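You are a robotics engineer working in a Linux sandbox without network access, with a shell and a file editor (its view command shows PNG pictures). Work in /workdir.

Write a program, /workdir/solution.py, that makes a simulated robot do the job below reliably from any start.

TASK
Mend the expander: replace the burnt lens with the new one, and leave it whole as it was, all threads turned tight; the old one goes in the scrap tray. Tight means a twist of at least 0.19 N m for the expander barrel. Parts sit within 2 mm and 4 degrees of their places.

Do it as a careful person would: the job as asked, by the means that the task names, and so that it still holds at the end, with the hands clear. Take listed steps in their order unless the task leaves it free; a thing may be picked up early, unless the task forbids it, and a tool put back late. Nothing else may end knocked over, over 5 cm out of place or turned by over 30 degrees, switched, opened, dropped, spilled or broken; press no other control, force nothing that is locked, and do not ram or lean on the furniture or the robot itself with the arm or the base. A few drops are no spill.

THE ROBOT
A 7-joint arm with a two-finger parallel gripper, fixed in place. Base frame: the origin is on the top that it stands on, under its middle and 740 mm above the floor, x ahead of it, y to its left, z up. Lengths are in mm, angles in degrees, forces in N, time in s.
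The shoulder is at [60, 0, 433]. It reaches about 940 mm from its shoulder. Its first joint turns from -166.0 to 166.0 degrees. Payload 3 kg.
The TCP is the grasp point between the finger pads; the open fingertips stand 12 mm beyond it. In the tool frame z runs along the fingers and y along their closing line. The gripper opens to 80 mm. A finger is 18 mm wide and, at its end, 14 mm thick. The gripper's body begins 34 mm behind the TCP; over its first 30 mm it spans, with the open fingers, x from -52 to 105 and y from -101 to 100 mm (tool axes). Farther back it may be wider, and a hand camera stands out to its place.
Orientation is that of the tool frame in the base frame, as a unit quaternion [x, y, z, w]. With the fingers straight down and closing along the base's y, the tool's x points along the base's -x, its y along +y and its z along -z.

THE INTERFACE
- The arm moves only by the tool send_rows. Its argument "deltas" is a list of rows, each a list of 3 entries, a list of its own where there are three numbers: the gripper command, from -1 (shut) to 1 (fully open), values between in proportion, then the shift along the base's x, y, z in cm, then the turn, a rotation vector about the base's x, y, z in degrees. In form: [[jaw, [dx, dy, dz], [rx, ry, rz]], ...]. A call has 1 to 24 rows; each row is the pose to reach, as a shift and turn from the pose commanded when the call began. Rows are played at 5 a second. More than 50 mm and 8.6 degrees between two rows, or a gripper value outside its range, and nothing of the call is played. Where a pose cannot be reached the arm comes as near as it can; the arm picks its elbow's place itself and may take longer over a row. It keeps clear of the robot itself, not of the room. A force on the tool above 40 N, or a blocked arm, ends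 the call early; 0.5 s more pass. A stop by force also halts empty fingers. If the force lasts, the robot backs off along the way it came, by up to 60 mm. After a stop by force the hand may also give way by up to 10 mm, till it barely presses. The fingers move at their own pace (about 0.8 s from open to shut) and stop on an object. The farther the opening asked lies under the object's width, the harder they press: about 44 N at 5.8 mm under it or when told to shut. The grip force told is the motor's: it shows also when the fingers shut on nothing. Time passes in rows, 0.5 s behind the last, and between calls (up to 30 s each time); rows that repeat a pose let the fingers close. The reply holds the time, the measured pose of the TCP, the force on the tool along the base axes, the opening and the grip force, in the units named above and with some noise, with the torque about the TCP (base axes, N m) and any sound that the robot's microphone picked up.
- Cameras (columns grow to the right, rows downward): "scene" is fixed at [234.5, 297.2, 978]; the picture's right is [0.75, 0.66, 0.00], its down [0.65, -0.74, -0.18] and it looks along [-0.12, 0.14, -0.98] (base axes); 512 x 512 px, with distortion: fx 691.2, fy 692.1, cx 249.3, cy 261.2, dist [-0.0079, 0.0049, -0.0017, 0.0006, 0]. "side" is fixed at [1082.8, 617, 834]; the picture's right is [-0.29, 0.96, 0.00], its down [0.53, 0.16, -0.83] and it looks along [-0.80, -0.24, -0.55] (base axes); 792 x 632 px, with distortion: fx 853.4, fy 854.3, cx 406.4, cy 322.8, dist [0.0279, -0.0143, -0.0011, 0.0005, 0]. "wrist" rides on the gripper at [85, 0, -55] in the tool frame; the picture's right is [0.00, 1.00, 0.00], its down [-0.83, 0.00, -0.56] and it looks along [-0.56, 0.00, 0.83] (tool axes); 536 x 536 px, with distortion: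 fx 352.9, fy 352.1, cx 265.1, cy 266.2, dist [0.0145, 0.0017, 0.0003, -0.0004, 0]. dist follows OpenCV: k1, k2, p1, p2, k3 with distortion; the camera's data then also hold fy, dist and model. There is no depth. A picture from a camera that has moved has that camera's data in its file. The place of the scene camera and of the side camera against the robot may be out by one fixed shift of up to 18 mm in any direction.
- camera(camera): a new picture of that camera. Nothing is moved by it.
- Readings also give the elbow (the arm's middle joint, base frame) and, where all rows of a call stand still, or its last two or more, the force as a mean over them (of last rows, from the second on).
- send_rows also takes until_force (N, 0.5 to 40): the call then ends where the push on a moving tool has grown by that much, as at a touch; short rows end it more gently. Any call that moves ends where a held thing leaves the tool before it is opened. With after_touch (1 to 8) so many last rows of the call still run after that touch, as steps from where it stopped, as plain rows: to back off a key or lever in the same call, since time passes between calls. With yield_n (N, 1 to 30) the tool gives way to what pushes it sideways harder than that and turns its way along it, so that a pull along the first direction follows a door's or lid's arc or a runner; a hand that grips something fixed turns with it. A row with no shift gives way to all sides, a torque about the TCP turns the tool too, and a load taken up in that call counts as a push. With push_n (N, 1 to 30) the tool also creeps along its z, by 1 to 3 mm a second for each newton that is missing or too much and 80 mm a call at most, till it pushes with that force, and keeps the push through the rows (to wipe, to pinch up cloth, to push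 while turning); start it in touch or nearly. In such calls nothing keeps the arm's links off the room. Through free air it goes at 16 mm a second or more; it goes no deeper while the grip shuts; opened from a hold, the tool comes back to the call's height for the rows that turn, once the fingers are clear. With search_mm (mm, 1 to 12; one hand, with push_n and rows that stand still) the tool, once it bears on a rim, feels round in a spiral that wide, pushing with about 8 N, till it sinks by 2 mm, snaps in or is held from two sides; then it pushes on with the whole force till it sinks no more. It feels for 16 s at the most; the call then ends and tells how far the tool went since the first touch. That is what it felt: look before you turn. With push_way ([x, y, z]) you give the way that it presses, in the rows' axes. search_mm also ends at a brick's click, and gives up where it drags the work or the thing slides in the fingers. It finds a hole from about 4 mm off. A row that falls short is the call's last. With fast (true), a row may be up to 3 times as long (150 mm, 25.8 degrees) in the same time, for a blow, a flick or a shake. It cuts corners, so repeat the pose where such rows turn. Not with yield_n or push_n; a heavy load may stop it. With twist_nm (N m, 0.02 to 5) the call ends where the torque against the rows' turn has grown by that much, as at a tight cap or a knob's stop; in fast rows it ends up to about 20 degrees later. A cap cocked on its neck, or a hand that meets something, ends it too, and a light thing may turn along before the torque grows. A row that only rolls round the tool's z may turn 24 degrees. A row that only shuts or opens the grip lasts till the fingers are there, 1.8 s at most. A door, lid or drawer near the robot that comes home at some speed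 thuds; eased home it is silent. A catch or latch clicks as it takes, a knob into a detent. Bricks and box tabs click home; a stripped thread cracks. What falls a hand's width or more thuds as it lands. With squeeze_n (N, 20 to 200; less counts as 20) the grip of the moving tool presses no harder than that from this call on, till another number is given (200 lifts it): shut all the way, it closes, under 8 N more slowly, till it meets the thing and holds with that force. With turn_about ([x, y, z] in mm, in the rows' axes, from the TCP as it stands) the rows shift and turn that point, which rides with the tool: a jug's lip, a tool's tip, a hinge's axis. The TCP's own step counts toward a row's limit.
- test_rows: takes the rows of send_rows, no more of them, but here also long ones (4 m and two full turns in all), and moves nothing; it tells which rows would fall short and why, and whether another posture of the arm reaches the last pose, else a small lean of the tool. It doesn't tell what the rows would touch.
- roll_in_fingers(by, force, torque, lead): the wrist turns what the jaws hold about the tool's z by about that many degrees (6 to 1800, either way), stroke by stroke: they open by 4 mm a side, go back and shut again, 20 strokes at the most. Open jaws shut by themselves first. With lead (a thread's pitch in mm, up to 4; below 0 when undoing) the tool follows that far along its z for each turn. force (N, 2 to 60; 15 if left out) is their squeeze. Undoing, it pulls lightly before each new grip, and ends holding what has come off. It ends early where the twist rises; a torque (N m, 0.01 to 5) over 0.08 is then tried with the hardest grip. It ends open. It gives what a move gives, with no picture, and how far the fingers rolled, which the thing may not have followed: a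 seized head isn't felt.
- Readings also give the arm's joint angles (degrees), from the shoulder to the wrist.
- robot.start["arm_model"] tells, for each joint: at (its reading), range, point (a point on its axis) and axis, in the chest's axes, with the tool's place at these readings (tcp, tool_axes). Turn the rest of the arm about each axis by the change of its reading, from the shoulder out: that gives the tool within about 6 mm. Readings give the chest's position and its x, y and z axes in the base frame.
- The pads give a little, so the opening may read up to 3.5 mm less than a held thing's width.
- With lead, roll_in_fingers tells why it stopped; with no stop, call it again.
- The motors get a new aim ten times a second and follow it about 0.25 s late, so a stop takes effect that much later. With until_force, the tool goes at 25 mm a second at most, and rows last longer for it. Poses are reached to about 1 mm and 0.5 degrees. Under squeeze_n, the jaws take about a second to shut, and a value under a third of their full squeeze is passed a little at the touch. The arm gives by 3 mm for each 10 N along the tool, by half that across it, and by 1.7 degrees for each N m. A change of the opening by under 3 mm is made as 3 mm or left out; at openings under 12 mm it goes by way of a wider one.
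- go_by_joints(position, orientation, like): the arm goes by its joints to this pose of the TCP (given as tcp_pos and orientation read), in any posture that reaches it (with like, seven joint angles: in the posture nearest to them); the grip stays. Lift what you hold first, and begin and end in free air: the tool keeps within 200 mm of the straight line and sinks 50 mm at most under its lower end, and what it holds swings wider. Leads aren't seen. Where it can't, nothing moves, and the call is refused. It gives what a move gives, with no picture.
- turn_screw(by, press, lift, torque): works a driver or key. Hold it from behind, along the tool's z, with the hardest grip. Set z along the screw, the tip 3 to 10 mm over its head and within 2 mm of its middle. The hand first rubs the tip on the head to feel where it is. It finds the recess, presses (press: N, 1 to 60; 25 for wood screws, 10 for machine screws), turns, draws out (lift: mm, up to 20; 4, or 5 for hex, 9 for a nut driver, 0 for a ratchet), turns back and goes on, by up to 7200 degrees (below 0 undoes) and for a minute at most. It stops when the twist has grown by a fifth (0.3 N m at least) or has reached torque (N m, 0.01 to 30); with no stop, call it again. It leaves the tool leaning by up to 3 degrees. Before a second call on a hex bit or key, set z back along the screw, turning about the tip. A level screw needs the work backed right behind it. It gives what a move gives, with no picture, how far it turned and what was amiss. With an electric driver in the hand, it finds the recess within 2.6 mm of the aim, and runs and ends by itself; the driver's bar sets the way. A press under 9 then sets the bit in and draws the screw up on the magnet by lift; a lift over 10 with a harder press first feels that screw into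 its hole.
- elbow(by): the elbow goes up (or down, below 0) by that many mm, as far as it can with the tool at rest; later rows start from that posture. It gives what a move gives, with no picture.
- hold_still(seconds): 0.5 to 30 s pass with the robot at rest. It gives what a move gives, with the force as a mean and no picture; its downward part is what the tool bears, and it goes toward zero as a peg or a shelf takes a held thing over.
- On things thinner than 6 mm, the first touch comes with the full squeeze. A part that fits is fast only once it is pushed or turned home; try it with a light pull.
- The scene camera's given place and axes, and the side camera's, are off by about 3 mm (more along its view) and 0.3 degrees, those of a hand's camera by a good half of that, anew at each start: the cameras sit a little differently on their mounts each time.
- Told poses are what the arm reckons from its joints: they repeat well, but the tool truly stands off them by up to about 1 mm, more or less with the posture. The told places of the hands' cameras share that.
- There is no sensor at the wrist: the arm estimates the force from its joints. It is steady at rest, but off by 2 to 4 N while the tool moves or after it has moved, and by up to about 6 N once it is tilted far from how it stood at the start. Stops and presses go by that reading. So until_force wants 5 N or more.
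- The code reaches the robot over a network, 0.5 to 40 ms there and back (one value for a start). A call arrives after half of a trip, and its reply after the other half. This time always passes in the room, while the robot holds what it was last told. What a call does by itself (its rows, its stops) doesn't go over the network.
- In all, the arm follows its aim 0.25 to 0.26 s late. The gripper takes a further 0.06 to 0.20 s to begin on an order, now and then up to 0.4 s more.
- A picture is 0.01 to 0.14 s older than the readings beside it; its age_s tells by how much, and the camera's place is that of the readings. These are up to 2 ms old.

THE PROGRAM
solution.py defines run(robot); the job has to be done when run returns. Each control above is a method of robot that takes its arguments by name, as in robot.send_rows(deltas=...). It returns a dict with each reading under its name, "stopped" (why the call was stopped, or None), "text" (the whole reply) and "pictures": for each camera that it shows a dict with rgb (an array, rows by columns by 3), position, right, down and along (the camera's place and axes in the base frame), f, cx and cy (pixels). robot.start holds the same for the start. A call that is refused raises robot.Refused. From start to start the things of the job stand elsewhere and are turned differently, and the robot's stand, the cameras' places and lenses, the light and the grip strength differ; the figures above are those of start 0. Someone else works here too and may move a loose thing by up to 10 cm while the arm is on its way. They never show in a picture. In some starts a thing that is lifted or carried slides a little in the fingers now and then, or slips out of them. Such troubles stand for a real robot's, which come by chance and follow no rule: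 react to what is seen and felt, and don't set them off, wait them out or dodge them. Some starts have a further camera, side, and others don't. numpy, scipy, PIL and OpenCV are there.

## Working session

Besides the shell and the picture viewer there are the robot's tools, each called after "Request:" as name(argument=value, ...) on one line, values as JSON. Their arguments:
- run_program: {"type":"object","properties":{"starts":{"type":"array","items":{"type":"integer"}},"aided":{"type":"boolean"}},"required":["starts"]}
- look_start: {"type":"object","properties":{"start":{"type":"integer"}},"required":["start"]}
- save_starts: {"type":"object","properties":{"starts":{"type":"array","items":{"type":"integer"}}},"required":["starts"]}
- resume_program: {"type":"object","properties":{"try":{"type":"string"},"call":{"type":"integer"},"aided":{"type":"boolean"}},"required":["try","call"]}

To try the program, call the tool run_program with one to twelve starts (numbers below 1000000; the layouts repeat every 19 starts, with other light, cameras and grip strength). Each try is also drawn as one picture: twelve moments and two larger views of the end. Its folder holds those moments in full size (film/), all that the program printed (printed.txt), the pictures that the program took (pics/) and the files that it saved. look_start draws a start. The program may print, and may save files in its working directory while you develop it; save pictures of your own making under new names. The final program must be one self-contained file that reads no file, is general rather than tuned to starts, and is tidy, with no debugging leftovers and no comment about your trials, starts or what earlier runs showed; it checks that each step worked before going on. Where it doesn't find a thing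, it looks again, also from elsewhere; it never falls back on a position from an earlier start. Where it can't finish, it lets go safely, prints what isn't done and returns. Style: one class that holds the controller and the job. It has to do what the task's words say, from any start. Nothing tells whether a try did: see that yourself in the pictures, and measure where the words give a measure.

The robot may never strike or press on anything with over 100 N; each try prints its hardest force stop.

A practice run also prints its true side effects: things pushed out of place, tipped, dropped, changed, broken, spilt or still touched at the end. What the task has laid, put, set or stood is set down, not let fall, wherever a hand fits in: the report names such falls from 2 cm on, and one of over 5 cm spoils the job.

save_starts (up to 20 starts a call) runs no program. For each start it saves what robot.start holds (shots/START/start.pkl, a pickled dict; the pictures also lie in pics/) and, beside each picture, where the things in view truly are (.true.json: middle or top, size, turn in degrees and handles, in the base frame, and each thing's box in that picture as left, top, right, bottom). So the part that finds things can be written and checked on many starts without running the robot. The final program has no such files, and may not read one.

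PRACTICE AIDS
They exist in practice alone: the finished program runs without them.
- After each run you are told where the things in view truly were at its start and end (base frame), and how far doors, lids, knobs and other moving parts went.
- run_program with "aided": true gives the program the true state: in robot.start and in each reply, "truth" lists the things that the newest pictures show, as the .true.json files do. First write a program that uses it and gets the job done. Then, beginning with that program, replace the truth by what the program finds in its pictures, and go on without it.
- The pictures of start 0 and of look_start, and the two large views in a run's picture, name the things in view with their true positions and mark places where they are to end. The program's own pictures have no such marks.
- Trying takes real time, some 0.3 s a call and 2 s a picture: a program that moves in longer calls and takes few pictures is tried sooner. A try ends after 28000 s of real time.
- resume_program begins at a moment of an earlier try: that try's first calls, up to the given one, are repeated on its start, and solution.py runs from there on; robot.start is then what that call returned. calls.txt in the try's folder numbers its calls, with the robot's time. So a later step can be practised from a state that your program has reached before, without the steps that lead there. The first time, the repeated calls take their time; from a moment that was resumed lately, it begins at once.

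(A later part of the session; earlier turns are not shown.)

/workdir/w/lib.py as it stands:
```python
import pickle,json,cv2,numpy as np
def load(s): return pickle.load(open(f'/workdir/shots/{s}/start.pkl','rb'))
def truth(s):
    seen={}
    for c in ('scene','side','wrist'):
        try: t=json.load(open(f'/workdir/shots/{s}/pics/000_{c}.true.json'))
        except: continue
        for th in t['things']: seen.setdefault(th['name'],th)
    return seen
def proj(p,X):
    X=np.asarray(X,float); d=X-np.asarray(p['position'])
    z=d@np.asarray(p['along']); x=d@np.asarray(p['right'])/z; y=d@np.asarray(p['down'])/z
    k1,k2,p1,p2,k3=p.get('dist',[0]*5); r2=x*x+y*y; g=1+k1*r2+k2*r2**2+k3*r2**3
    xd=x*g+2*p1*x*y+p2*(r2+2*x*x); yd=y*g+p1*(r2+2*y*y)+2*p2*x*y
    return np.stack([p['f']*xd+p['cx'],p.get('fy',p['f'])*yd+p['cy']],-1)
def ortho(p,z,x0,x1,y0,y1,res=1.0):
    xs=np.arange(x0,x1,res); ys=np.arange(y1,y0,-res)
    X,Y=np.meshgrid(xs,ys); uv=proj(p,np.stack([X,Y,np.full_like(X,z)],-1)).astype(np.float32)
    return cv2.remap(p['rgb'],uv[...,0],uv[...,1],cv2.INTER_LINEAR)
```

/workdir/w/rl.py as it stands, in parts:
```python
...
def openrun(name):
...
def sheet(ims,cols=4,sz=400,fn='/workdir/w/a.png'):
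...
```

```bash
cd /workdir; cat w/p/6find.py w/p/7job.py; cat w/dev.py
```

```text
    # ---- keeping track of things ----

    def seat(self, load):
        unwound = PITCH * np.clip(THREAD_TURN - self.wound, 0, THREAD_TURN) / 360 if load == BARREL else 0
        return np.r_[self.axis, PARTS[load[0]]["seat"] + unwound]

    def in_tray(self, place):
        return self.apart(place, self.tray) < 50

    def grounded(self, place):
        """That place on the table, or on the tray's floor."""
        return np.r_[place[:2], TRAY_FLOOR * self.in_tray(place)]

    def missing(self):
        return set(PARTS).difference(self.stacked, self.held or (), *self.places)

    def unclaimed(self, load, place):
        """Whether something seen at that place can be the load rather than another known thing."""
        others = [self.axis] + [stand for other, stand in self.places.items() if other != load]
        return all(self.apart(place, other) > 35 for other in others) and self.read(self.table_map, place) > -25

    def look(self):
        """Take a picture from the wrist and note where it shows the loose things now."""
        view = self.tinted(self.robot.camera(camera="wrist")["pictures"]["wrist"])
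        self.seen, self.moved = set(), False
        tray = self.spot_tray(view)
        if tray is not None and self.apart(tray, self.tray) < 150:
            self.moved, self.tray = self.apart(tray, self.tray) > 12, tray
        for load, known in self.places.items():
            found = [place for _, place in self.spot([view], load, known[2])
                     if self.apart(place, known) < 125 and self.unclaimed(load, place)]
            if found:
                self.places[load] = self.grounded(min(found, key=lambda place: self.apart(place, known)))
                self.seen.add(load)
                self.moved |= self.apart(self.places[load], known) > 12
        return view

    def sweep(self):
        """Yield a growing list of views from high up, spreading out from where the scene camera looks."""
        scene = self.robot.start["pictures"]["scene"]
        aim = np.array(scene["position"]) - np.array(scene["along"]) * scene["position"][2] / scene["along"][2]
        pictures = []
        if self.tcp[2] < CLEAR_HEIGHT - 20:
            self.rise(TRAVEL_HEIGHT)
            self.overlook(self.polar(self.tcp)[1])
        for turns in ((-22, 0, 22), (33, -33), (-11, 11)):
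            for turn in turns:
                with suppress(self.robot.Refused):
                    self.overlook(np.clip(self.polar(aim)[1] + turn, -150, 150))
                pictures.append(self.robot.camera(camera="wrist")["pictures"]["wrist"])
            if self.table_colour is None:
                middles = [picture["rgb"][40:330, 140:400] for picture in pictures]
                self.table_colour = np.median(middles, (0, 1, 2)).astype(np.float32)
            yield [self.tinted(picture) for picture in pictures]

    def look_round(self):
        """Views of the expander from as far round as the hand can turn."""
        (low, high), top = self.stroke(), self.seat(BARREL) + UP * self.height(BARREL)
        middle, views = (low + high) / 2, []
        self.hover(BARREL, self.seat(BARREL), middle)
        for yaw, height in ((middle, 75), (low, LOOK_HEIGHT), (middle, LOOK_HEIGHT), (high, LOOK_HEIGHT)):
            self.move(top + UP * height, yaw)
            views.append(self.look())
        return views

    def survey(self):
        """Find the expander, the new lens, the tray and the bare table, and how the camera sits on its mount."""
        for views in self.sweep():
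            barrels, lenses = self.spot(views, BARREL, PARTS["barrel"]["seat"], 0.42), self.spot(views, NEW, 0)
            trays = [tray for tray in map(self.spot_tray, views) if tray is not None]
            if barrels and lenses and trays:
                self.axis, self.places[NEW], self.tray = barrels[0][1][:2], lenses[0][1], trays[-1]
                self.map_table(views)
                place, share, mount = self.fit(self.look_round(), BARREL, self.seat(BARREL), mount_play=3)
                self.log("calibrated", place[:2], share, mount)
                if share > 0.55:
                    self.axis, self.mount = place[:2], mount
                    return
        raise RuntimeError("the expander, the new lens and the tray were not all found")

    def map_table(self, views):
        """Chart the table; the things that are tracked by name count as bare table."""
        bare, floor = np.any([self.plain_ground(view) for view in views], 0)
        ground = np.dstack([self.cells, np.zeros(bare.shape)])
        tracked = [(*self.axis, 0, 0, 0, 95, 100), (*self.places[NEW][:2], 0, 0, 0, 45, 100),
                   (*self.tray, 55, 55, 15, 100)]
        bare |= self.clearance(ground, tracked) < 0
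        labels = cv2.connectedComponents(bare.astype(np.uint8))[1]
        bare = labels == labels.flat[self.apart(self.cells, self.axis).argmin()]
        self.table_map = self.depth(bare)
        self.air_map = self.depth(bare | floor | (self.clearance(ground, ROBOT_BLOCKS) < 30))

    def identify(self, views, askew=False):
        """Enter the missing parts that the views show standing on the table, alone or in piles, askew or not."""
        finds = [(votes, load, place) for load in LOADS if set(load) <= self.missing()
                 for votes, place in self.spot(views, load, 0, 0.3 if askew and len(load) > 1 else 0.55)]
        for _, load, place in sorted(finds, key=lambda find: -find[0]):
            if set(load) <= self.missing() and self.unclaimed(load, place):
                self.places[load] = self.grounded(place)
                self.log("identified", load, place)

    def search(self):
        """Look for the missing parts from high up; at the last, a pile that leans will do."""
        for views in self.sweep():
            self.identify(views)
            if not self.missing():
                return
        self.identify(views, askew=True)

    def present(self, view, part):
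        """Whether the view shows the part's colour in the expander, at about its height."""
        return self.slide(view, part, self.seat((part,)), 10) is not None

    def seated(self, view, part):
        """Whether the view shows the part square in its seat with nothing on top of it."""
        if part == "barrel":
            return self.present(view, part)
        place, share, _ = self.fit([view], (part,), self.seat((part,)))
        self.log("seated", part, place[:2] - self.axis, share)
        return share > 0.55 and self.apart(place, self.axis) < 3

    def take_stock(self):
        """After a mishap: free the hand, see what is in the expander, search for the rest and square the piles."""
        if not self.held:
            self.release()
        self.rise(TRAVEL_HEIGHT)
        self.identify([self.look()])
        if self.held:
            self.park()
        views, loose = self.look_round(), sum(self.places, ())
        order = (NEW if BURNT in self.places or NEW[0] in self.stacked else BURNT) + PILE + BARREL
        self.stacked = order = tuple(takewhile(lambda part: part not in loose, order))
        while self.stacked and not any(self.present(view, self.stacked[-1]) for view in views):
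            self.stacked = self.stacked[:-1]
        askew = self.stacked and not any(self.seated(view, self.stacked[-1]) for view in views)
        for view in views:
            self.identify([view])
        if self.missing() and not askew:
            self.search()
        self.log("stock", self.stacked, self.places)
        if askew:
            self.square(order[1:4] or order)
            raise InterruptedError("the parts in the expander lay askew")
        if self.missing() & set(WHOLE):
            raise InterruptedError("not found standing upright: " + ", ".join(sorted(self.missing())))
        for load in self.places:
            if len(load) > 1:
                self.square(load)

    # ---- handling ----

    def grip(self, load):
        """Shut the fingers. Returns whether they have the load between them."""
        self.set_jaws(0, squeeze_n=SQUEEZE)
        return -4 < self.now["width"] - 2 * PARTS[load[0]]["radius"] < 1.5

    def release(self):
        self.held = None
        if self.jaw == -1:
            self.set_jaws(np.clip(self.now["width"] + 12, 50, 80))

    def take(self, load, hang):
        self.held, self.hang = load, hang
        self.places.pop(load, None)
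        self.stacked = tuple(part for part in self.stacked if part not in load)

    def check_hold(self):
        """See which parts of the load are still in the fingers, and how far they have slid."""
        view, load = self.look(), self.held
        for lost, part in enumerate(load):
            hang = self.hang + UP * (PARTS[part]["seat"] - PARTS[load[0]]["seat"])
            slide = self.slide(view, part, self.tcp + self.turned(hang, self.yaw),
                               hang[2] + PARTS[part]["height"] + FINGERTIP)
            self.log("hold", part, slide, hang)
            if slide is not None:
                self.held, self.hang = load[lost:], hang - UP * slide * (slide > 1.5)
                if lost:
                    raise InterruptedError(f"the {load[0]} has slipped out of the fingers")
                return

    def pick(self, load):
        """Look at a load from above and from close by, and take hold of it."""
        aside = self.aside(load)
        self.set_jaws(self.opening(load))
        for _ in range(4):
            place = self.places.get(load, self.seat(load))
            yaw = self.station(load, place, aside)
            self.look()
            if self.moved:
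                continue
            if load in self.places and load not in self.seen:
                break
            place = self.places.get(load, place)
            self.move(place + UP * (self.height(load) + LOOK_HEIGHT), yaw, until_force=10)
            found, share, _ = self.fit([self.look()], load, place)
            self.log("inspect", load[0], place, found - place, share)
            if share < 0.45 or self.moved:
                continue
            place = found if load in self.places else place
            grip = place + self.turned(np.array([aside, 0, PARTS[load[0]]["grip"]]), yaw)
            if self.move(grip + 5 * UP, yaw, step=5, until_force=8) or self.move(grip, yaw, step=2, until_force=8):
                continue
            if self.grip(load):
                self.yaws[load] = yaw
                self.take(load, self.turned(place - self.tcp, -yaw) * [1, 0, 1])
                return
            self.set_jaws(self.opening(load))
        self.places.pop(load, None)
        raise InterruptedError(f"the {load[0]} could not be taken where it was")

    def square(self, load):
        """Pinch a load at each joint from two sides, so that parts that lie askew drop into one another."""
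        place, aside, lowest = self.places.get(load, self.seat(load)), self.aside(load), PARTS[load[0]]
        for _ in range(2):
            self.set_jaws(self.opening(load) + 10)
            yaw = self.station(load, place, aside)
            for part in load:
                height = max(lowest["grip"], PARTS[part]["seat"] - lowest["seat"] + FINGERTIP + 1)
                if not self.move(place + self.turned(np.array([aside, 0, height]), yaw), yaw, step=5, until_force=8):
                    self.grip(load)
                    self.set_jaws(self.opening(load) + 10)
            self.yaws[load] = yaw + 90

    def carry(self, target):
        """Take the held load above the place that target() gives. Returns that place and the yaw."""
        for _ in range(4):
            place = target()
            yaw = self.yaws[self.held] = self.station(self.held, place, -self.hang[0])
            self.check_hold()
            if not self.moved:
                break
        return place, yaw

    def gap(self, place):
        """How far the held load's foot is above that place."""
        return self.tcp[2] + self.hang[2] - place[2]

    def lower(self, place, yaw):
        """Bring the held load's foot down on that place, or till it meets something."""
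        self.touch(place - self.turned(self.hang, yaw), yaw)
        if self.gap(place) > 1.5:
            self.check_hold()
        self.log("lowered", self.held[0], place, self.gap(place))

    def set_down(self, target):
        """Stand the held load at the place that target() gives, and see that it stands."""
        load = self.held
        for _ in range(3):
            place, yaw = self.carry(target)
            place = self.grounded(self.tray if self.in_tray(place) else place)
            self.lower(place, yaw)
            if self.gap(place) < 8:
                break
            self.table_map[self.apart(self.cells, place) < 30] = 0
        self.release()
        self.places[load] = place
        self.rise(TRAVEL_HEIGHT)
        self.look()
        if load not in self.seen:
            del self.places[load]
            raise InterruptedError(f"the {load[0]} does not stand where it was put")

    def park(self):
        self.set_down(lambda: self.parking(self.held))

    def insert(self):
        """Set the held load into the expander, working it past the rims that stop it short."""
        load = self.held
        seat, yaw = self.carry(lambda: self.seat(load))
        over_ring = [self.seat(PILE) + UP * (self.height(PILE) - SPIGOT)] if load == BARREL else []
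        for place in over_ring + [seat]:
            self.lower(place, yaw)
            if self.gap(place) > 1.5:
                self.send(count=8, push_n=10)
                self.log("pressed", self.gap(place))
            if self.gap(place) > 2.5:
                self.send(count=4, push_n=10, search_mm=3)
                self.log("searched", self.gap(place))
            if self.gap(place) > 2.5:
                raise InterruptedError(f"the {load[0]} did not go in")
        self.release()
        self.stacked += load
        self.move(seat + UP * (self.height(load) + LOOK_HEIGHT), yaw)
        if not self.seated(self.look(), load[-1]):
            raise InterruptedError(f"the {load[-1]} does not sit in its place")

    # ---- the barrel's thread ----

    def straddle(self):
        """Bring the open fingers down round the barrel. Returns the yaws between which they can turn it."""
        low, high = self.stroke()
        self.set_jaws(self.opening(BARREL))
        self.hover(BARREL, self.seat(BARREL), (low + high) / 2)
        if self.move(self.seat(BARREL) + UP * PARTS["barrel"]["grip"], self.yaw, step=5, until_force=8):
            raise InterruptedError("the hand met something over the barrel")
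        return low, high

    def turn_barrel(self, first, last, **options):
        """Grip the barrel anew at the first yaw and turn it to the last. Returns whether that ended early."""
        self.release()
        self.roll(first)
        self.move(self.seat(BARREL) + UP * PARTS["barrel"]["grip"], first)
        if not self.grip(BARREL):
            raise InterruptedError("the barrel could not be gripped")
        if self.wound == 0:
            self.send(-1.5 * UP)
        self.stroke_start = self.tcp, self.yaw
        stopped = self.roll(last, **options)
        self.wound -= self.wrap(self.yaw - self.stroke_start[1])
        return stopped

    def unscrew(self):
        """Undo the barrel to the last part of its thread. The hand, shut on it, goes round the true axis."""
        low, high = self.straddle()
        centres = []
        for _ in range(60):
            if self.wound <= high - low:
                return
            if not self.turn_barrel(low, high):
                start, yaw = self.stroke_start
                spin = np.exp(1j * np.radians(self.yaw - yaw))
                centres.append((complex(*self.tcp[:2]) - spin * complex(*start[:2])) / (1 - spin))
                centre = np.mean(centres[len(centres) // 2:])
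                self.axis = np.array([centre.real, centre.imag])
        raise RuntimeError("the barrel does not turn")

    def take_off(self):
        """From a fresh posture, go on undoing the barrel in short strokes till it follows a light pull."""
        self.release()
        low, high = self.straddle()
        last = (low + high) / 2
        first = max(low, last - 60)
        for _ in range(30):
            if self.wound <= 0:
                # at the very start of its thread the barrel comes free only after it has gone in a little
                self.wound = 0
                self.turn_barrel(first + 20, first)
            self.turn_barrel(first, last)
            start = self.tcp
            if self.wound <= 0 and not self.send(7 * UP, count=5, until_force=9) and self.tcp[2] > start[2] + 4:
                self.log("pull", self.wound, self.tcp[2] - start[2], self.axis)
                self.wound = 0
                self.take(BARREL, UP * (self.seat(BARREL)[2] - start[2]))
                return
        raise RuntimeError("the barrel did not come off")

    def wrench(self, first):
        """Turn the barrel slowly to its stop, lean on it and let go. Returns whether it stood a firm twist."""
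        self.turn_barrel(first, first - 45, step=4, twist_nm=FIRM_TWIST)
        start = self.yaw
        self.roll(start - 6, step=1.5)
        self.wound += self.wrap(start - self.yaw)
        loaded = self.now["wrist_torque"][2]
        self.release()
        self.log("twist", self.wound, loaded, self.now["wrist_torque"][2])
        return self.wound > THREAD_TURN + 3 and loaded - self.now["wrist_torque"][2] > 0.8 * FIRM_TWIST

    def tighten(self):
        """Screw the barrel on, quickly at first, till it has gone all the way and stands a firm twist."""
        low, high = self.straddle()
        for _ in range(60):
            left = THREAD_TURN - 30 - self.wound
            if left < 10:
                break
            self.turn_barrel(high, max(low, high - left), step=15, twist_nm=FIRM_TWIST)
        self.tight = left < 10 and any(self.wrench(high - 4 * (attempt % 4)) for attempt in range(12))
        if not self.tight:
            self.unscrew()
            self.take_off()
            raise InterruptedError("the barrel did not go home")
        self.rise(TRAVEL_HEIGHT)
        if not self.seated(self.look(), "barrel"):
            raise InterruptedError("the barrel does not sit in its place")
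        self.overlook(self.polar(self.axis)[1])
        self.look()

    # ---- the job ----

    def scrapped(self):
        return BURNT in self.places and self.in_tray(self.places[BURNT])

    def step(self):
        """Do the next thing that the job needs. Returns False when there is none."""
        opening = self.stacked[:1] == BURNT
        if opening and self.stacked[-1:] == BARREL:
            self.unscrew()
            self.take_off()
            self.park()
        elif opening and self.stacked[1:]:
            self.pick(self.stacked[1:])
            self.park()
        elif opening or BURNT in self.places and not self.scrapped():
            self.pick(BURNT)
            self.set_down(lambda: self.grounded(self.tray))
        elif self.stacked != WHOLE:
            self.pick(next(load for load in self.places if load[0] == WHOLE[len(self.stacked)]))
            self.insert()
        elif not self.tight:
            self.tighten()
        else:
            return False
        return True

    def mend(self):
        """Work through the job, taking stock after each mishap, unless the same one keeps coming back."""
        prepare, mishaps = self.survey, []
        while True:
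            try:
                prepare()
                prepare = self.take_stock
                while self.step():
                    pass
                return
            except InterruptedError as mishap:
                mishaps.append(str(mishap))
                if mishaps.count(str(mishap)) > 3:
                    raise
                print(f"Taking stock: {mishap}.")
                self.log("MISHAP", mishap)

    def withdraw(self):
        """Set down what is held, at a free spot or else straight below, and lift the open hand clear."""
        for move in (lambda: self.held and self.park(),
                     lambda: self.held and self.touch(np.r_[self.tcp[:2], -self.hang[2]], self.yaw),
                     self.release, lambda: self.rise(TRAVEL_HEIGHT + 30)):
            try:
                move()
            except Exception as error:
                print(f"While withdrawing: {error}.")

    def run(self):
        try:
            self.move(np.r_[self.tcp[:2], CLEAR_HEIGHT], self.yaw)
            self.mend()
        except Exception as error:
            print(f"Stopped: {error}.")
            self.log(traceback.format_exc())
            self.withdraw()
        goals = {"the burnt lens is not in the scrap tray": self.scrapped(),
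                 "the new lens is not fitted": self.stacked[:1] == NEW,
                 "the expander is not whole": self.stacked[1:] == WHOLE[1:],
                 "the barrel has not been tightened": self.tight}
        undone = [goal for goal, reached in goals.items() if not reached]
        print("Not done: " + "; ".join(undone) + "." if undone else "The expander is mended.")


def run(robot):
    ExpanderRepair(robot).run()


# ---- dev ----
import pickle, time, traceback
np.set_printoptions(precision=2, suppress=True, linewidth=220)
class Proxy:
    def __init__(s, robot):
        s.r = robot; s.start = robot.start; s.Refused = robot.Refused; s.n = 0; s.t0 = time.time(); s.pics = []; s.f = open('trace.txt', 'w'); s.truth = {}; s.path = []; s.last = robot.start
        for t in robot.start.get('truth', []) or []: s.truth[t['name']] = t
    def __getattr__(s, name):
        def call(**kw):
            s.n += 1
            try: rep = getattr(s.r, name)(**kw)
            except s.Refused as e:
                print(s.n, name, 'REFUSED', e, file=s.f); raise
            opt = {k: v for k, v in kw.items() if k not in ('deltas', 'position', 'orientation', 'like')}
            if 'deltas' in kw: opt['rows'] = (len(kw['deltas']), round(kw['deltas'][-1][0], 2), np.round(np.array(kw['deltas'][-1][1]) * 10, 1).tolist(), np.round(kw['deltas'][-1][2], 1).tolist())
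            if name == 'camera':
                s.pics.append((s.n, rep, s.last))
                ch = []
                for t in rep.get('truth', []) or []:
                    o = s.truth.get(t['name']); s.truth[t['name']] = t
                    if 'centre' in t and (o is None or o['centre'] != t['centre'] or o['tilt'] != t['tilt']): ch.append((t['name'], t['centre'], t['tilt']))
                print(s.n, 'camera', ch, file=s.f)
            elif 'tcp_pos' in rep:
                m = Rotation.from_quat(rep['orientation']).as_matrix()
                extra = [l for l in rep['text'].split('\n') if not l.startswith('stop') and l.split(':')[0] not in ('mean force', 'time_s', 'tcp_pos', 'orientation', 'contact_force', 'wrist_torque', 'width', 'finger_force', 'joint angles', 'elbow', "joints allow a turn about the tool's z of", 'taken', 'chest position', 'chest axes')]
                line = f"{s.n} {name[:4]} {opt} R{time.time()-s.t0:.0f} t{rep['time_s']} p{rep['tcp_pos']} yaw {np.degrees(np.arctan2(m[0,1],-m[1,1])):.1f} tilt {np.degrees(np.arccos(min(1,-m[2,2]))):.1f} F{rep['contact_force']} T{rep['wrist_torque']} w{rep['width']} {rep['finger_force']} q{[int(v) for v in rep['joint angles']]} {rep['stopped'] or ''} {extra or ''}"
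                print(line, file=s.f)
                if any('first touch' not in l for l in extra) or (rep['stopped'] and 'asked' not in rep['stopped']): print('  !', s.n, name[:4], round(rep['tcp_pos'][2]), (rep['stopped'] or '').replace('stopped in ', '')[:45], str(extra)[-70:])
                s.path.append((s.n, name, s.last['joint angles'], rep['joint angles'], rep['width'])); s.last = rep
            else: print(s.n, name, opt, rep['text'], file=s.f)
            s.f.flush()
            return rep
        return call
_run = run
def _log(self, *a):
    a = [round(float(v), 2) if isinstance(v, (float, np.floating)) else v for v in a]
    print('  #', *a, file=self.robot.f)
    if a[0] == 'MISHAP': pickle.dump({k: v for k, v in self.__dict__.items() if k not in ('robot', 'now', 'cells')}, open('state%d.pkl' % self.robot.n, 'wb'))
ExpanderRepair.log = _log
def run(robot):
    p = Proxy(robot)
    try: _run(p)
    except Exception: print(traceback.format_exc()[-300:]); print(traceback.format_exc(), file=p.f); p.camera(camera='wrist'); p.hold_still(seconds=2); p.camera(camera='wrist')
    finally:
        p.f.close(); pickle.dump(dict(pics=[(n, {k: v for k, v in r.items() if k != 'pictures'}, {c: {k: v for k, v in q.items() if k != 'rgb'} for c, q in r['pictures'].items()}, l) for n, r, l in p.pics], path=p.path, truth=p.truth), open('log.pkl', 'wb'))
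```

```bash
cd /workdir; cat w/lg.sh w/tr.sh w/sm.sh; sh w/lg.sh 046_start90
```

```text
# lg.sh RUN : log lines
awk '/^[0-9]+ /{n=$1} /^  #/ && !/centre|pull|stroke/{print n, $0}' /workdir/runs/$1/trace.txt | sed -E 's/ +/ /g; s/; the commanded.*//' | cut -c1-${2:-130}
# tr.sh RUN lo hi [width] : compact trace between call numbers
awk -v lo=$2 -v hi=$3 '/^[0-9]+ /{n=$1} n>=lo && n<=hi' /workdir/runs/$1/trace.txt | sed -E "s/send \{/{/; s/'rows': //; s/'until_force'/uf/; s/out of reach, approached as far as the arm can//; s/; the commanded pose.*//; s/the force on the tool changed by as much as was asked/FORCE/; s/ T\[[^]]*\]//; s/, \[-?0\.[0-9], -?0\.[0-9], -?0\.[0-9]\]\)/)/; s/, /,/g" | cut -c1-${4:-170}
# sm.sh PREFIX : one line per run with holds, insertions and twists
for d in /workdir/runs/$1_start*; do echo -n "${d##*start}: "; grep -hE "# (hold|twist|pressed|searched|MISHAP)" $d/trace.txt | sed -E 's/\[.*//; s/# hold//; s/ lens//; s/barrel/B/; s/spacer/S/; s/burnt/o/; s/new/n/; s/# //' | tr -d '\n' | sed -E 's/ +/ /g'; echo; done
19 # calibrated [ 97.39 -279.68] 0.94 [-1.59 -1.29 -4.99]
81 # hold barrel 4.5 [ 0. 0. -57.7]
84 # hold barrel 0.75 [ 0. 0. -62.2]
84 # lowered barrel [ -40. -256.08 0. ] 2.1
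93 # inspect spacer [ 96.9 -280.09 50. ] [0.59 0.89 0. ] 1.0
104 # hold spacer 2.25 [ 0.16 0. -26.2 ]
106 # lowered spacer [ -76. -388.08 0. ] 0.95
117 # inspect burnt lens [ 96.9 -280.09 37. ] [0.72 0.29 0. ] 1.0
128 # hold burnt lens -1.25 [ -0.18 0. -19. ]
130 # lowered burnt lens [ 205.2 -401.54 4. ] -0.3
139 # inspect new lens [ 38.73 -448.9 0. ] [ 0.51 -0.05 0. ] 1.0
150 # hold new lens -5.0 [ -0.05 0. -18.1 ]
153 # hold new lens -5.0 [ -0.05 0. -18.1 ]
153 # lowered new lens [ 96.9 -280.09 37. ] 5.5
154 # pressed 5.3
155 # searched 0.7
158 # seated new lens [0.34 0.31] 1.0
167 # inspect spacer [ -75.91 -387.99 0. ] [0.29 0.32 0. ] 1.0
178 # hold spacer 0.25 [ -0.6 0. -26.2]
180 # lowered spacer [ 96.9 -280.09 50. ] 0.1
183 # seated pressure ring [-0.57 0.3 ] 1.0
190 # inspect barrel [ -39.34 -256.3 0. ] [0.33 0.59 0. ] 0.9
197 # hold barrel -0.25 [ 0.18 0. -57. ]
199 # lowered barrel [ 96.9 -280.09 97. ] -3.7
201 # lowered barrel [ 96.9 -280.09 34. ] 0.4
259 # twist 1442.21 0.69 0.07
265 # twist 1449.66 1.17 0.15
```

Request:
run_program(starts=[98,99,100,101,102,103,104,105,106,107,108,109])

```text
start 98: the program ran to its end; ended at 434 s after 274 calls; force stops 0; side effects: none; picture: runs/047_start98/film.png
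truly, at the start (base frame, mm): new lens middle [297.0, -6.0, 9.0], turned 123.0 degrees; output lens middle [280.0, 147.0, 83.0], turned 0.0 degrees; pressure ring middle [280.0, 147.0, 95.0], turned 0.0 degrees; expander barrel middle [280.0, 147.0, 69.0], turned 0.0 degrees; exp scrap top [411.0, 175.0, 4.0], turned -78.0 degrees; scrap tray middle [411.0, 175.0, 13.0], turned -78.0 degrees
truly, at the end (base frame, mm): new lens middle [280.0, 147.0, 46.0], turned 123.0 degrees; output lens middle [279.0, 148.0, 83.0], turned 120.0 degrees; pressure ring middle [280.0, 148.0, 95.0], turned 121.0 degrees; expander barrel middle [280.0, 147.0, 69.0], turned -50.0 degrees; burnt lens middle [412.0, 174.0, 13.0], turned -63.0 degrees; exp scrap top [411.0, 175.0, 4.0], turned -78.0 degrees; expander leaflet middle [303.0, 429.0, 133.0], turned 12.0 degrees; scrap tray middle [411.0, 175.0, 13.0], turned -78.0 degrees; slotted post middle [635.0, 257.0, 55.0], turned -2.0 degrees
The expander is mended.

start 99: the program ran to its end; ended at 416 s after 258 calls; force stops 0; side effects: none; picture: runs/047_start99/film.png
truly, at the start (base frame, mm): new lens middle [180.0, -280.0, 9.0], turned 153.0 degrees; output lens middle [97.0, -280.0, 83.0], turned -90.0 degrees; pressure ring middle [97.0, -280.0, 95.0], turned -90.0 degrees; expander barrel middle [97.0, -280.0, 69.0], turned -90.0 degrees; exp scrap top [175.0, -489.0, 4.0], turned -88.0 degrees; scrap tray middle [175.0, -489.0, 13.0], turned -88.0 degrees; guard roof middle [62.0, -670.0, 16.0], turned -90.0 degrees; slotted post middle [207.0, -635.0, 55.0], turned -92.0 degrees
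truly, at the end (base frame, mm): new lens middle [97.0, -280.0, 46.0], turned 154.0 degrees; output lens middle [97.0, -280.0, 83.0], turned -91.0 degrees; pressure ring middle [97.0, -280.0, 95.0], turned -91.0 degrees; expander barrel middle [97.0, -280.0, 69.0], turned -105.0 degrees; burnt lens middle [174.0, -489.0, 13.0], turned -150.0 degrees; exp scrap top [175.0, -489.0, 4.0], turned -88.0 degrees; scrap tray middle [175.0, -489.0, 13.0], turned -88.0 degrees; expander leaflet middle [364.0, -250.0, 133.0], turned -95.0 degrees; slotted post middle [207.0, -635.0, 55.0], turned -92.0 degrees
The expander is mended.

start 100: the program ran to its end; ended at 507 s after 334 calls; force stops 0; side effects: none; picture: runs/047_start100/film.png
truly, at the start (base frame, mm): new lens middle [64.0, 331.0, 9.0], turned -2.0 degrees; output lens middle [129.0, 267.0, 83.0], turned 45.0 degrees; pressure ring middle [129.0, 267.0, 95.0], turned 45.0 degrees; expander barrel middle [129.0, 267.0, 69.0], turned 45.0 degrees; exp scrap top [282.0, 204.0, 4.0], turned -112.0 degrees; scrap tray middle [282.0, 204.0, 13.0], turned -112.0 degrees
truly, at the end (base frame, mm): new lens middle [129.0, 266.0, 46.0], turned 159.0 degrees; output lens middle [129.0, 266.0, 83.0], turned 8.0 degrees; pressure ring middle [129.0, 266.0, 95.0], turned 8.0 degrees; expander barrel middle [129.0, 267.0, 69.0], turned 34.0 degrees; burnt lens middle [282.0, 206.0, 13.0], turned 66.0 degrees; exp scrap top [282.0, 204.0, 4.0], turned -112.0 degrees; expander leaflet middle [-78.0, 443.0, 133.0], turned 54.0 degrees; slotted post middle [303.0, 595.0, 55.0], turned 43.0 degrees; scrap tray middle [282.0, 204.0, 13.0], turned -112.0 degrees
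The expander is mended.

start 101: the program ran to its end; ended at 410 s after 259 calls; force stops 0; side effects: none; picture: runs/047_start101/film.png
truly, at the start (base frame, mm): new lens middle [4.0, -293.0, 9.0], turned 114.0 degrees; output lens middle [97.0, -280.0, 83.0], turned -90.0 degrees; pressure ring middle [97.0, -280.0, 95.0], turned -90.0 degrees; expander barrel middle [97.0, -280.0, 69.0], turned -90.0 degrees; exp scrap top [118.0, -437.0, 4.0], turned 117.0 degrees; scrap tray middle [118.0, -437.0, 13.0], turned 117.0 degrees; expander leaflet middle [384.0, -355.0, 133.0], turned -93.0 degrees; slotted post middle [207.0, -635.0, 55.0], turned -92.0 degrees; guard roof middle [62.0, -670.0, 16.0], turned -90.0 degrees; beam dump middle [207.0, -725.0, 18.0], turned -90.0 degrees
truly, at the end (base frame, mm): new lens middle [97.0, -280.0, 46.0], turned 110.0 degrees; output lens middle [97.0, -280.0, 83.0], turned -97.0 degrees; pressure ring middle [97.0, -280.0, 95.0], turned -97.0 degrees; expander barrel middle [97.0, -280.0, 69.0], turned -141.0 degrees; burnt lens middle [118.0, -432.0, 13.0], turned 152.0 degrees; exp scrap top [118.0, -437.0, 4.0], turned 117.0 degrees; scrap tray middle [118.0, -437.0, 13.0], turned 117.0 degrees; expander leaflet middle [384.0, -355.0, 133.0], turned -93.0 degrees; slotted post middle [207.0, -635.0, 55.0], turned -92.0 degrees
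The expander is mended.

start 102: the program ran to its end; ended at 427 s after 269 calls; force stops 0; side effects: none; picture: runs/047_start102/film.png
truly, at the start (base frame, mm): new lens middle [347.0, -17.0, 9.0], turned 150.0 degrees; output lens middle [280.0, 97.0, 83.0], turned 0.0 degrees; pressure ring middle [280.0, 97.0, 95.0], turned 0.0 degrees; expander barrel middle [280.0, 97.0, 69.0], turned 0.0 degrees; exp scrap top [419.0, 124.0, 4.0], turned 118.0 degrees
truly, at the end (base frame, mm): new lens middle [280.0, 97.0, 46.0], turned 150.0 degrees; output lens middle [280.0, 97.0, 83.0], turned 126.0 degrees; pressure ring middle [280.0, 96.0, 95.0], turned 127.0 degrees; expander barrel middle [280.0, 97.0, 69.0], turned -24.0 degrees; burnt lens middle [421.0, 123.0, 13.0], turned -39.0 degrees; exp scrap top [419.0, 124.0, 4.0], turned 118.0 degrees; scrap tray middle [419.0, 124.0, 13.0], turned 118.0 degrees; expander leaflet middle [304.0, 388.0, 133.0], turned 1.0 degrees; slotted post middle [635.0, 207.0, 55.0], turned -2.0 degrees
The expander is mended.

start 103: the program ran to its end; ended at 441 s after 280 calls; force stops 0; side effects: none; picture: runs/047_start103/film.png
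truly, at the start (base frame, mm): new lens middle [270.0, 280.0, 9.0], turned 39.0 degrees; output lens middle [94.0, 302.0, 83.0], turned 45.0 degrees; pressure ring middle [94.0, 302.0, 95.0], turned 45.0 degrees; expander barrel middle [94.0, 302.0, 69.0], turned 45.0 degrees; exp scrap top [240.0, 414.0, 4.0], turned 160.0 degrees; scrap tray middle [240.0, 414.0, 13.0], turned 160.0 degrees; expander leaflet middle [-78.0, 431.0, 133.0], turned 55.0 degrees; slotted post middle [267.0, 631.0, 55.0], turned 43.0 degrees
truly, at the end (base frame, mm): new lens middle [94.0, 302.0, 46.0], turned 153.0 degrees; output lens middle [95.0, 303.0, 83.0], turned 15.0 degrees; pressure ring middle [95.0, 302.0, 95.0], turned 15.0 degrees; expander barrel middle [94.0, 302.0, 69.0], turned 10.0 degrees; burnt lens middle [239.0, 414.0, 13.0], turned -108.0 degrees; exp scrap top [240.0, 414.0, 4.0], turned 160.0 degrees; expander leaflet middle [-78.0, 431.0, 133.0], turned 55.0 degrees; scrap tray middle [240.0, 414.0, 13.0], turned 160.0 degrees
Taking stock: the barrel could not be taken where it was.
The expander is mended.

start 104: the program ran to its end; ended at 417 s after 259 calls; force stops 0; side effects: none; picture: runs/047_start104/film.png
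truly, at the start (base frame, mm): new lens middle [261.0, 326.0, 9.0], turned 105.0 degrees; output lens middle [94.0, 302.0, 83.0], turned 45.0 degrees; pressure ring middle [94.0, 302.0, 95.0], turned 45.0 degrees; expander barrel middle [94.0, 302.0, 69.0], turned 45.0 degrees; exp scrap top [179.0, 454.0, 4.0], turned 27.0 degrees; expander leaflet middle [-140.0, 460.0, 133.0], turned 42.0 degrees; scrap tray middle [179.0, 454.0, 13.0], turned 27.0 degrees
truly, at the end (base frame, mm): new lens middle [95.0, 302.0, 46.0], turned 135.0 degrees; output lens middle [95.0, 303.0, 83.0], turned 19.0 degrees; pressure ring middle [94.0, 302.0, 95.0], turned 19.0 degrees; expander barrel middle [94.0, 302.0, 69.0], turned 17.0 degrees; burnt lens middle [179.0, 455.0, 13.0], turned 34.0 degrees; exp scrap top [179.0, 454.0, 4.0], turned 27.0 degrees; expander leaflet middle [-140.0, 460.0, 133.0], turned 42.0 degrees; scrap tray middle [179.0, 454.0, 13.0], turned 27.0 degrees
The expander is mended.

start 105: the program ran to its end; ended at 410 s after 258 calls; force stops 0; side effects: none; picture: runs/047_start105/film.png
truly, at the start (base frame, mm): new lens middle [378.0, -21.0, 9.0], turned 133.0 degrees; output lens middle [280.0, 47.0, 83.0], turned 0.0 degrees; pressure ring middle [280.0, 47.0, 95.0], turned 0.0 degrees; expander barrel middle [280.0, 47.0, 69.0], turned 0.0 degrees; exp scrap top [496.0, 13.0, 4.0], turned -84.0 degrees
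truly, at the end (base frame, mm): new lens middle [280.0, 47.0, 46.0], turned 133.0 degrees; output lens middle [280.0, 48.0, 83.0], turned -21.0 degrees; pressure ring middle [280.0, 48.0, 95.0], turned -22.0 degrees; expander barrel middle [280.0, 47.0, 69.0], turned -4.0 degrees; burnt lens middle [494.0, 13.0, 13.0], turned 133.0 degrees; exp scrap top [496.0, 13.0, 4.0], turned -84.0 degrees; scrap tray middle [496.0, 13.0, 13.0], turned -84.0 degrees; slotted post middle [635.0, 157.0, 55.0], turned -2.0 degrees; expander leaflet middle [258.0, 286.0, 133.0], turned -13.0 degrees
The expander is mended.

start 106: the program ran to its end; ended at 419 s after 261 calls; force stops 0; side effects: none; picture: runs/047_start106/film.png
truly, at the start (base frame, mm): new lens middle [168.0, -356.0, 9.0], turned -170.0 degrees; output lens middle [97.0, -280.0, 83.0], turned -90.0 degrees; pressure ring middle [97.0, -280.0, 95.0], turned -90.0 degrees; expander barrel middle [97.0, -280.0, 69.0], turned -90.0 degrees; exp scrap top [30.0, -448.0, 4.0], turned -21.0 degrees; scrap tray middle [30.0, -448.0, 13.0], turned -21.0 degrees; expander leaflet middle [337.0, -291.0, 133.0], turned -97.0 degrees; slotted post middle [207.0, -635.0, 55.0], turned -92.0 degrees
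truly, at the end (base frame, mm): new lens middle [97.0, -281.0, 46.0], turned -180.0 degrees; output lens middle [97.0, -280.0, 83.0], turned -111.0 degrees; pressure ring middle [97.0, -280.0, 95.0], turned -111.0 degrees; expander barrel middle [97.0, -280.0, 69.0], turned -82.0 degrees; burnt lens middle [32.0, -448.0, 13.0], turned 45.0 degrees; exp scrap top [30.0, -448.0, 4.0], turned -21.0 degrees; expander leaflet middle [337.0, -291.0, 133.0], turned -97.0 degrees; scrap tray middle [30.0, -448.0, 13.0], turned -21.0 degrees; slotted post middle [207.0, -635.0, 55.0], turned -92.0 degrees
The expander is mended.

start 107: the program ran to its end; ended at 376 s after 237 calls; force stops 0; side effects: none; picture: runs/047_start107/film.png
truly, at the start (base frame, mm): new lens middle [49.0, 349.0, 9.0], turned -9.0 degrees; output lens middle [153.0, 330.0, 83.0], turned 90.0 degrees; pressure ring middle [153.0, 330.0, 95.0], turned 90.0 degrees; expander barrel middle [153.0, 330.0, 69.0], turned 90.0 degrees; exp scrap top [129.0, 543.0, 4.0], turned 88.0 degrees; expander leaflet middle [-131.0, 447.0, 133.0], turned 99.0 degrees; scrap tray middle [129.0, 543.0, 13.0], turned 88.0 degrees; slotted post middle [43.0, 685.0, 55.0], turned 88.0 degrees
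truly, at the end (base frame, mm): new lens middle [153.0, 330.0, 46.0], turned -8.0 degrees; output lens middle [153.0, 330.0, 83.0], turned 90.0 degrees; pressure ring middle [154.0, 329.0, 95.0], turned 90.0 degrees; expander barrel middle [153.0, 330.0, 69.0], turned -179.0 degrees; burnt lens middle [130.0, 545.0, 13.0], turned 120.0 degrees; exp scrap top [129.0, 543.0, 4.0], turned 88.0 degrees; scrap tray middle [129.0, 543.0, 13.0], turned 88.0 degrees; expander leaflet middle [-131.0, 447.0, 133.0], turned 99.0 degrees
The expander is mended.

start 108: the program ran to its end; ended at 416 s after 260 calls; force stops 0; side effects: none; picture: runs/047_start108/film.png
truly, at the start (base frame, mm): new lens middle [441.0, -29.0, 9.0], turned 178.0 degrees; output lens middle [280.0, 47.0, 83.0], turned 0.0 degrees; pressure ring middle [280.0, 47.0, 95.0], turned 0.0 degrees; expander barrel middle [280.0, 47.0, 69.0], turned 0.0 degrees; exp scrap top [401.0, 124.0, 4.0], turned -67.0 degrees; expander leaflet middle [409.0, 341.0, 133.0], turned 6.0 degrees; scrap tray middle [401.0, 124.0, 13.0], turned -67.0 degrees
truly, at the end (base frame, mm): new lens middle [281.0, 47.0, 46.0], turned 159.0 degrees; output lens middle [281.0, 46.0, 83.0], turned -21.0 degrees; pressure ring middle [280.0, 47.0, 95.0], turned -21.0 degrees; expander barrel middle [280.0, 47.0, 69.0], turned 6.0 degrees; burnt lens middle [402.0, 124.0, 13.0], turned -63.0 degrees; exp scrap top [401.0, 124.0, 4.0], turned -67.0 degrees; scrap tray middle [401.0, 124.0, 13.0], turned -67.0 degrees; slotted post middle [635.0, 157.0, 55.0], turned -2.0 degrees; expander leaflet middle [409.0, 341.0, 133.0], turned 6.0 degrees
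The expander is mended.

start 109: the program ran to its end; ended at 417 s after 266 calls; force stops 0; side effects: none; picture: runs/047_start109/film.png
truly, at the start (base frame, mm): new lens middle [38.0, -449.0, 9.0], turned 152.0 degrees; output lens middle [97.0, -280.0, 83.0], turned -90.0 degrees; pressure ring middle [97.0, -280.0, 95.0], turned -90.0 degrees; expander barrel middle [97.0, -280.0, 69.0], turned -90.0 degrees; exp scrap top [206.0, -402.0, 4.0], turned -53.0 degrees; guard roof middle [62.0, -670.0, 16.0], turned -90.0 degrees
truly, at the end (base frame, mm): new lens middle [97.0, -280.0, 46.0], turned 152.0 degrees; output lens middle [97.0, -280.0, 83.0], turned -113.0 degrees; pressure ring middle [97.0, -280.0, 95.0], turned -113.0 degrees; expander barrel middle [97.0, -280.0, 69.0], turned -104.0 degrees; burnt lens middle [205.0, -402.0, 13.0], turned 154.0 degrees; exp scrap top [206.0, -402.0, 4.0], turned -53.0 degrees; scrap tray middle [206.0, -402.0, 13.0], turned -53.0 degrees; expander leaflet middle [403.0, -389.0, 133.0], turned -88.0 degrees; slotted post middle [207.0, -635.0, 55.0], turned -92.0 degrees
The expander is mended.
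```

```bash
cd /workdir; sh w/lg.sh 047_start103; sh w/sm.sh 047; cat w/rl.py
```

```text
19 # calibrated [ 94.18 302.73] 0.9 [-1.29 1.08 1.56]
80 # hold barrel -1.5 [ 0. 0. -56.9]
82 # lowered barrel [224. 163.91 0. ] 0.2
91 # inspect spacer [ 94.32 302. 50. ] [-0.25 -0.12 0. ] 1.0
102 # hold spacer -1.0 [ -0.29 0. -26.1 ]
104 # lowered spacer [392. 343.91 0. ] 0.0
115 # inspect burnt lens [ 94.32 302. 37. ] [-0.31 0.38 0. ] 1.0
126 # hold burnt lens -1.5 [ -0.1 0. -18.6]
128 # lowered burnt lens [239.4 413.56 4. ] 0.2
137 # inspect new lens [269.37 280.06 0. ] [-0.1 0.47 0. ] 1.0
148 # hold new lens 0.75 [ 0.16 0. -18.6 ]
150 # lowered new lens [ 94.32 302. 37. ] 0.1
153 # seated new lens [0.24 0.74] 1.0
162 # inspect spacer [391.88 343.83 0. ] [-0.12 -0.24 0. ] 1.0
173 # hold spacer -0.25 [ 0.39 0. -26.7 ]
175 # lowered spacer [ 94.32 302. 50. ] 0.0
178 # seated pressure ring [-0.21 0.75] 1.0
183 # MISHAP the barrel could not be taken where it was
193 # seated pressure ring [0.17 1.13] 1.0
193 # identified ('barrel',) [249.89 249.78 0. ]
193 # stock ('new lens', 'spacer', 'output lens', 'pressure ring') {('burnt lens',): array([237.48, 419.15, 4. ]), ('barrel',): ar
199 # inspect barrel [249.09 249.11 0. ] [-0.6 -0.18 0. ] 0.94
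206 # hold barrel -0.75 [ -0.04 0. -57.6 ]
208 # lowered barrel [ 94.32 302. 97. ] -3.1
210 # lowered barrel [ 94.32 302. 34. ] 0.6
268 # twist 1442.84 0.77 0.08
274 # twist 1447.79 0.52 0.01
100:  B 0.0 S -0.25 o -0.75 n 0.0 S 0.0 B -0.75 B 0.0 pressed 0.1 twist 1444.52 0.68 0.09
101:  B 0.5 S 0.25 o -0.5 n -0.75 S 0.0 B -1.25 twist 1443.02 0.91 -0.04
102:  B 0.0 S -1.0 o 0.5 n 0.0 S -0.25 B -0.5 twist 1449.17 0.68 -0.02
103:  B -1.5 S -1.0 o -1.5 n 0.75 S -0.25 MISHAP the B could not be taken where it was B -0.75 twist 1442.84 0.77 0.08 twist 1447.79 0.52 0.01
104:  B -2.0 S -0.75 o -1.5 n -0.5 S 0.5 B -0.75 twist 1448.66 1.07 0.01
105:  B -0.5 S 0.5 o -0.75 n -1.0 S 0.75 B -0.25 twist 1443.79 0.42 -0.02
106:  B -2.0 S -1.0 o 0.5 n -1.5 S 0.75 B 0.0 twist 1449.24 0.43 -0.13
107:  B 0.0 S -1.25 o 0.5 n 0.0 S 0.0 B -1.75 twist 1448.92 0.68 0.03
108:  B 0.0 S -0.75 o -0.5 n -0.75 S 0.0 B -0.75 twist 1450.84 0.53 0.1
109:  B -1.25 S 0.0 o 0.25 n -0.25 S 0.25 B -0.25 twist 1439.33 0.52 0.13 twist 1450.23 1.02 0.31
98:  B 1.25 S -0.5 o 0.0 n 0.25 S 0.25 B -2.5 B -2.0 pressed 0.1 twist 1446.09 0.62 -0.02
99:  B -2.5 S -0.5 o -1.0 n -0.25 S 1.0 B -1.0 twist 1443.84 0.81 -0.02
"""replay helpers: pictures of a run with their camera data"""
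import pickle,glob,cv2,numpy as np,sys,os
sys.path.insert(0,'/workdir/w')
from lib import load
exec(open('/workdir/w/main.py').read())
np.set_printoptions(precision=2,suppress=True,linewidth=200)
class R: pass
def openrun(name):
    L=pickle.load(open(f'/workdir/runs/{name}/log.pkl','rb')); fs=sorted(glob.glob(f'/workdir/runs/{name}/pics/*_wrist.png'))
    fs=[f for f in fs if not os.path.basename(f).startswith('000')]
    assert len(fs)==len(L['pics']),(len(fs),len(L['pics']))
    P={}; T={}
    for f,(n,rep,pics,last) in zip(fs,L['pics']):
        for t in rep.get('truth',[]) or []: T[t['name']]=t
        P[n]=dict(pics['wrist'],rgb=cv2.imread(f)[...,::-1].copy(),last=last,truth=dict(T),shown={t['name'] for t in rep.get('truth',[]) or []})
    r=R(); r.start=load(int(name.split('start')[1])%19); e=ExpanderRepair(r); e.log=lambda *a:None
    ks=sorted(P)[:3]; e.table_colour=np.median([P[k]['rgb'][40:330,140:400] for k in ks],(0,1,2)).astype(np.float32)
    for l in open(f'/workdir/runs/{name}/trace.txt'):
        if 'calibrated' in l: e.mount=np.array(l.split('[')[-1].split(']')[0].split(),float)[-3:]
    return e,P
def sheet(ims,cols=4,sz=400,fn='/workdir/w/a.png'):
    out=[]
    for lab,im in ims:
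        if im.dtype!=np.uint8: im=(np.clip(im,0,1)*255).astype(np.uint8)
        if im.ndim==2: im=np.dstack([im]*3)
        im=cv2.resize(np.ascontiguousarray(im[...,::-1]),(sz,sz),interpolation=cv2.INTER_AREA); cv2.putText(im,str(lab),(5,18),0,0.55,(0,255,0),2); out.append(im)
    while len(out)%cols: out.append(np.zeros_like(out[0]))
    cv2.imwrite(fn,np.vstack([np.hstack(out[i:i+cols]) for i in range(0,len(out),cols)]))
```

```bash
cd /workdir; sh w/tr.sh 047_start103 78 86 190; sh w/tr.sh 047_start103 178 200 150; cat > w/t10.py <<'E'
from rl import *
e,P=openrun('047_start103')
ks=[k for k in sorted(P) if 84<=k<=200]
print(ks)
sheet([(k,P[k]['rgb']) for k in ks],cols=6,sz=300)
E
cd w; python3 t10.py
```

```text
78 go_b {} R186 t130.4 p[224.1,163.7,179.3] yaw 27.1 tilt 0.1 F[-1.2,1.2,-1.8] w53.5 29.1 q[84,12,-49,156,-148,-17,-21]  
79 test_rows {(9,-1.0,[-0.1,0.2,-124.8])} every row is in reach
80 camera []
  # hold barrel -1.5 [  0.    0.  -56.9]
81 {uf: 8,(23,-1.0,[-0.1,0.2,-111.4])} R197 t136.6 p[223.7,164.8,67.3] yaw 27.1 tilt 0.2 F[1.3,0.1,-2.5] w53.5 30.0 q[23,30,5,153,-139,4,-38]  
82 {uf: 6,(12,-1.0,[0.3,-0.9,-13.9])} R201 t139.3 p[224.6,163.7,57.1] yaw 27.1 tilt 0.2 F[-0.3,-1.9,0.2] w53.5 29.7 q[22,33,7,151,-140,6,-38] stopped in row 11: FORCE
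  # lowered barrel [224.   163.91   0.  ] 0.2
83 {(2,np.float64(0.64),[0.0,0.0,0.0])} R202 t140.4 p[224.0,163.7,56.7] yaw 27.1 tilt 0.5 F[0.2,1.3,0.9] w65.5 0.0 q[21,33,7,152,-141,7,-37]  
84 {(5,np.float64(0.64),[0.0,0.0,83.3])} R204 t142.1 p[223.8,163.7,139.9] yaw 27.1 tilt 0.5 F[0.0,-0.4,-1.2] w65.5 0.1 q[57,15,-27,160,-126,-8,-49]  
85 camera []
86 {(2,0.35,[0.0,0.0,0.0])} R207 t144.0 p[223.9,163.8,139.8] yaw 26.6 tilt 0.5 F[0.5,-1.0,-0.9] w53.5 0.1 q[57,15,-28,160,-126,-8,-49]  
178 camera []
  # seated pressure ring [-0.21  0.75] 1.0
179 {(2,0.68,[0.0,0.0,0.0])} R492 t285.8 p[94.4,301.3,131.4] yaw 56.5 tilt 0.3 F[0.1,0.5,-1.3] w67.5 0.1 q[101,25,-26,143,-140,-17,-17]  
180 {(1,0.68,[0.0,0.0,8.6])} R492 t286.6 p[94.2,301.3,140.4] yaw 56.5 tilt 0.3 F[0.3,0.6,-0.8] w67.5 0.1 q[103,24,-28,143,-142,-18,-15]  
181 go_b {} R494 t288.7 p[219.4,160.4,140.1] yaw 8.9 tilt 0.4 F[-0.8,2.5,-1.3] w67.5 0.1 q[53,15,-21,158,-139,-9,-16]  
182 test_rows {(6,0.68,[0.2,0.4,-85.6])} every row is in reach
183 camera []
  # MISHAP the barrel could not be taken where it was
184 camera []
185 go_b {} R500 t291.9 p[93.5,302.2,140.9] yaw 91.1 tilt 0.1 F[1.2,-1.5,-1.9] w67.5 0.1 q[99,24,-22,141,-150,-18,-41]  
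186 {(2,0.68,[0.8,-0.2,45.1])} R501 t292.9 p[94.8,301.9,186.4] yaw 91.1 tilt 0.0 F[-0.5,-0.6,-1.1] w67.5 0.0 q[113,18,-36,142,-153,-24,-37]  
187 camera []
188 {(11,0.68,[-0.5,0.1,-45.4],[-0.0,-0.0,-85.1])} R505 t295.9 p[94.4,302.0,140.3] yaw 5.7 tilt 0.3 F[-0.2,1.9,0.7] w67.5 0.3 q[117,27,-45,147,-119,-2
189 camera []
190 {(11,0.68,[-0.1,0.0,0.7],[-0.1,-0.3,85.3])} R510 t299.3 p[94.4,302.2,141.2] yaw 91.1 tilt 0.5 F[0.4,1.7,-1.2] w67.5 0.2 q[100,23,-24,142,-147,-17,
191 camera []
192 {(11,0.68,[-0.1,-0.2,-0.2],[-0.5,-0.1,84.9])} R514 t302.5 p[93.8,302.0,141.1] yaw 175.9 tilt 0.3 F[-1.6,-0.7,-0.6] w67.5 0.1 q[101,24,-25,142,-147
193 camera []
  # seated pressure ring [0.17 1.13] 1.0
  # identified ('barrel',) [249.89 249.78   0.  ]
  # stock ('new lens','spacer','output lens','pressure ring') {('burnt lens',): array([237.48,419.15,  4.  ]),('barrel',): array([249.89,249.78,  0.  
194 {(2,0.68,[0.0,0.0,0.0])} R517 t304.0 p[93.9,301.8,141.1] yaw 175.6 tilt 0.3 F[-1.8,-0.7,-0.6] w67.5 0.0 q[101,24,-25,142,-146,-18,-129]  
195 go_b {} R520 t307.5 p[249.4,249.7,140.4] yaw 27.1 tilt 0.1 F[-0.1,1.6,-0.3] w67.5 0.1 q[72,25,-27,141,-143,-19,-15]  
196 test_rows {(6,0.68,[0.5,0.1,-85.9])} every row is in reach
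197 camera []
198 {uf: 10,(2,0.68,[-0.3,-0.6,-33.4])} R523 t309.9 p[249.2,249.3,106.9] yaw 27.2 tilt 0.1 F[0.6,0.1,2.1] w67.5 0.1 q[63,29,-19,140,-139,-15,-20]  
199 camera []
  # inspect barrel [249.09 249.11   0.  ] [-0.6  -0.18  0.  ] 0.94
200 {uf: 8,(9,0.68,[-0.7,-0.4,-44.4])} R527 t312.8 p[248.7,248.5,62.0] yaw 26.9 tilt 0.2 F[0.0,1.0,3.0] w67.5 0.1 q[52,36,-9,138,-137,-8,-24]  
[85, 89, 91, 102, 107, 113, 115, 126, 131, 135, 137, 148, 153, 160, 162, 173, 178, 183, 184, 187, 189, 191, 193, 197, 199]
```

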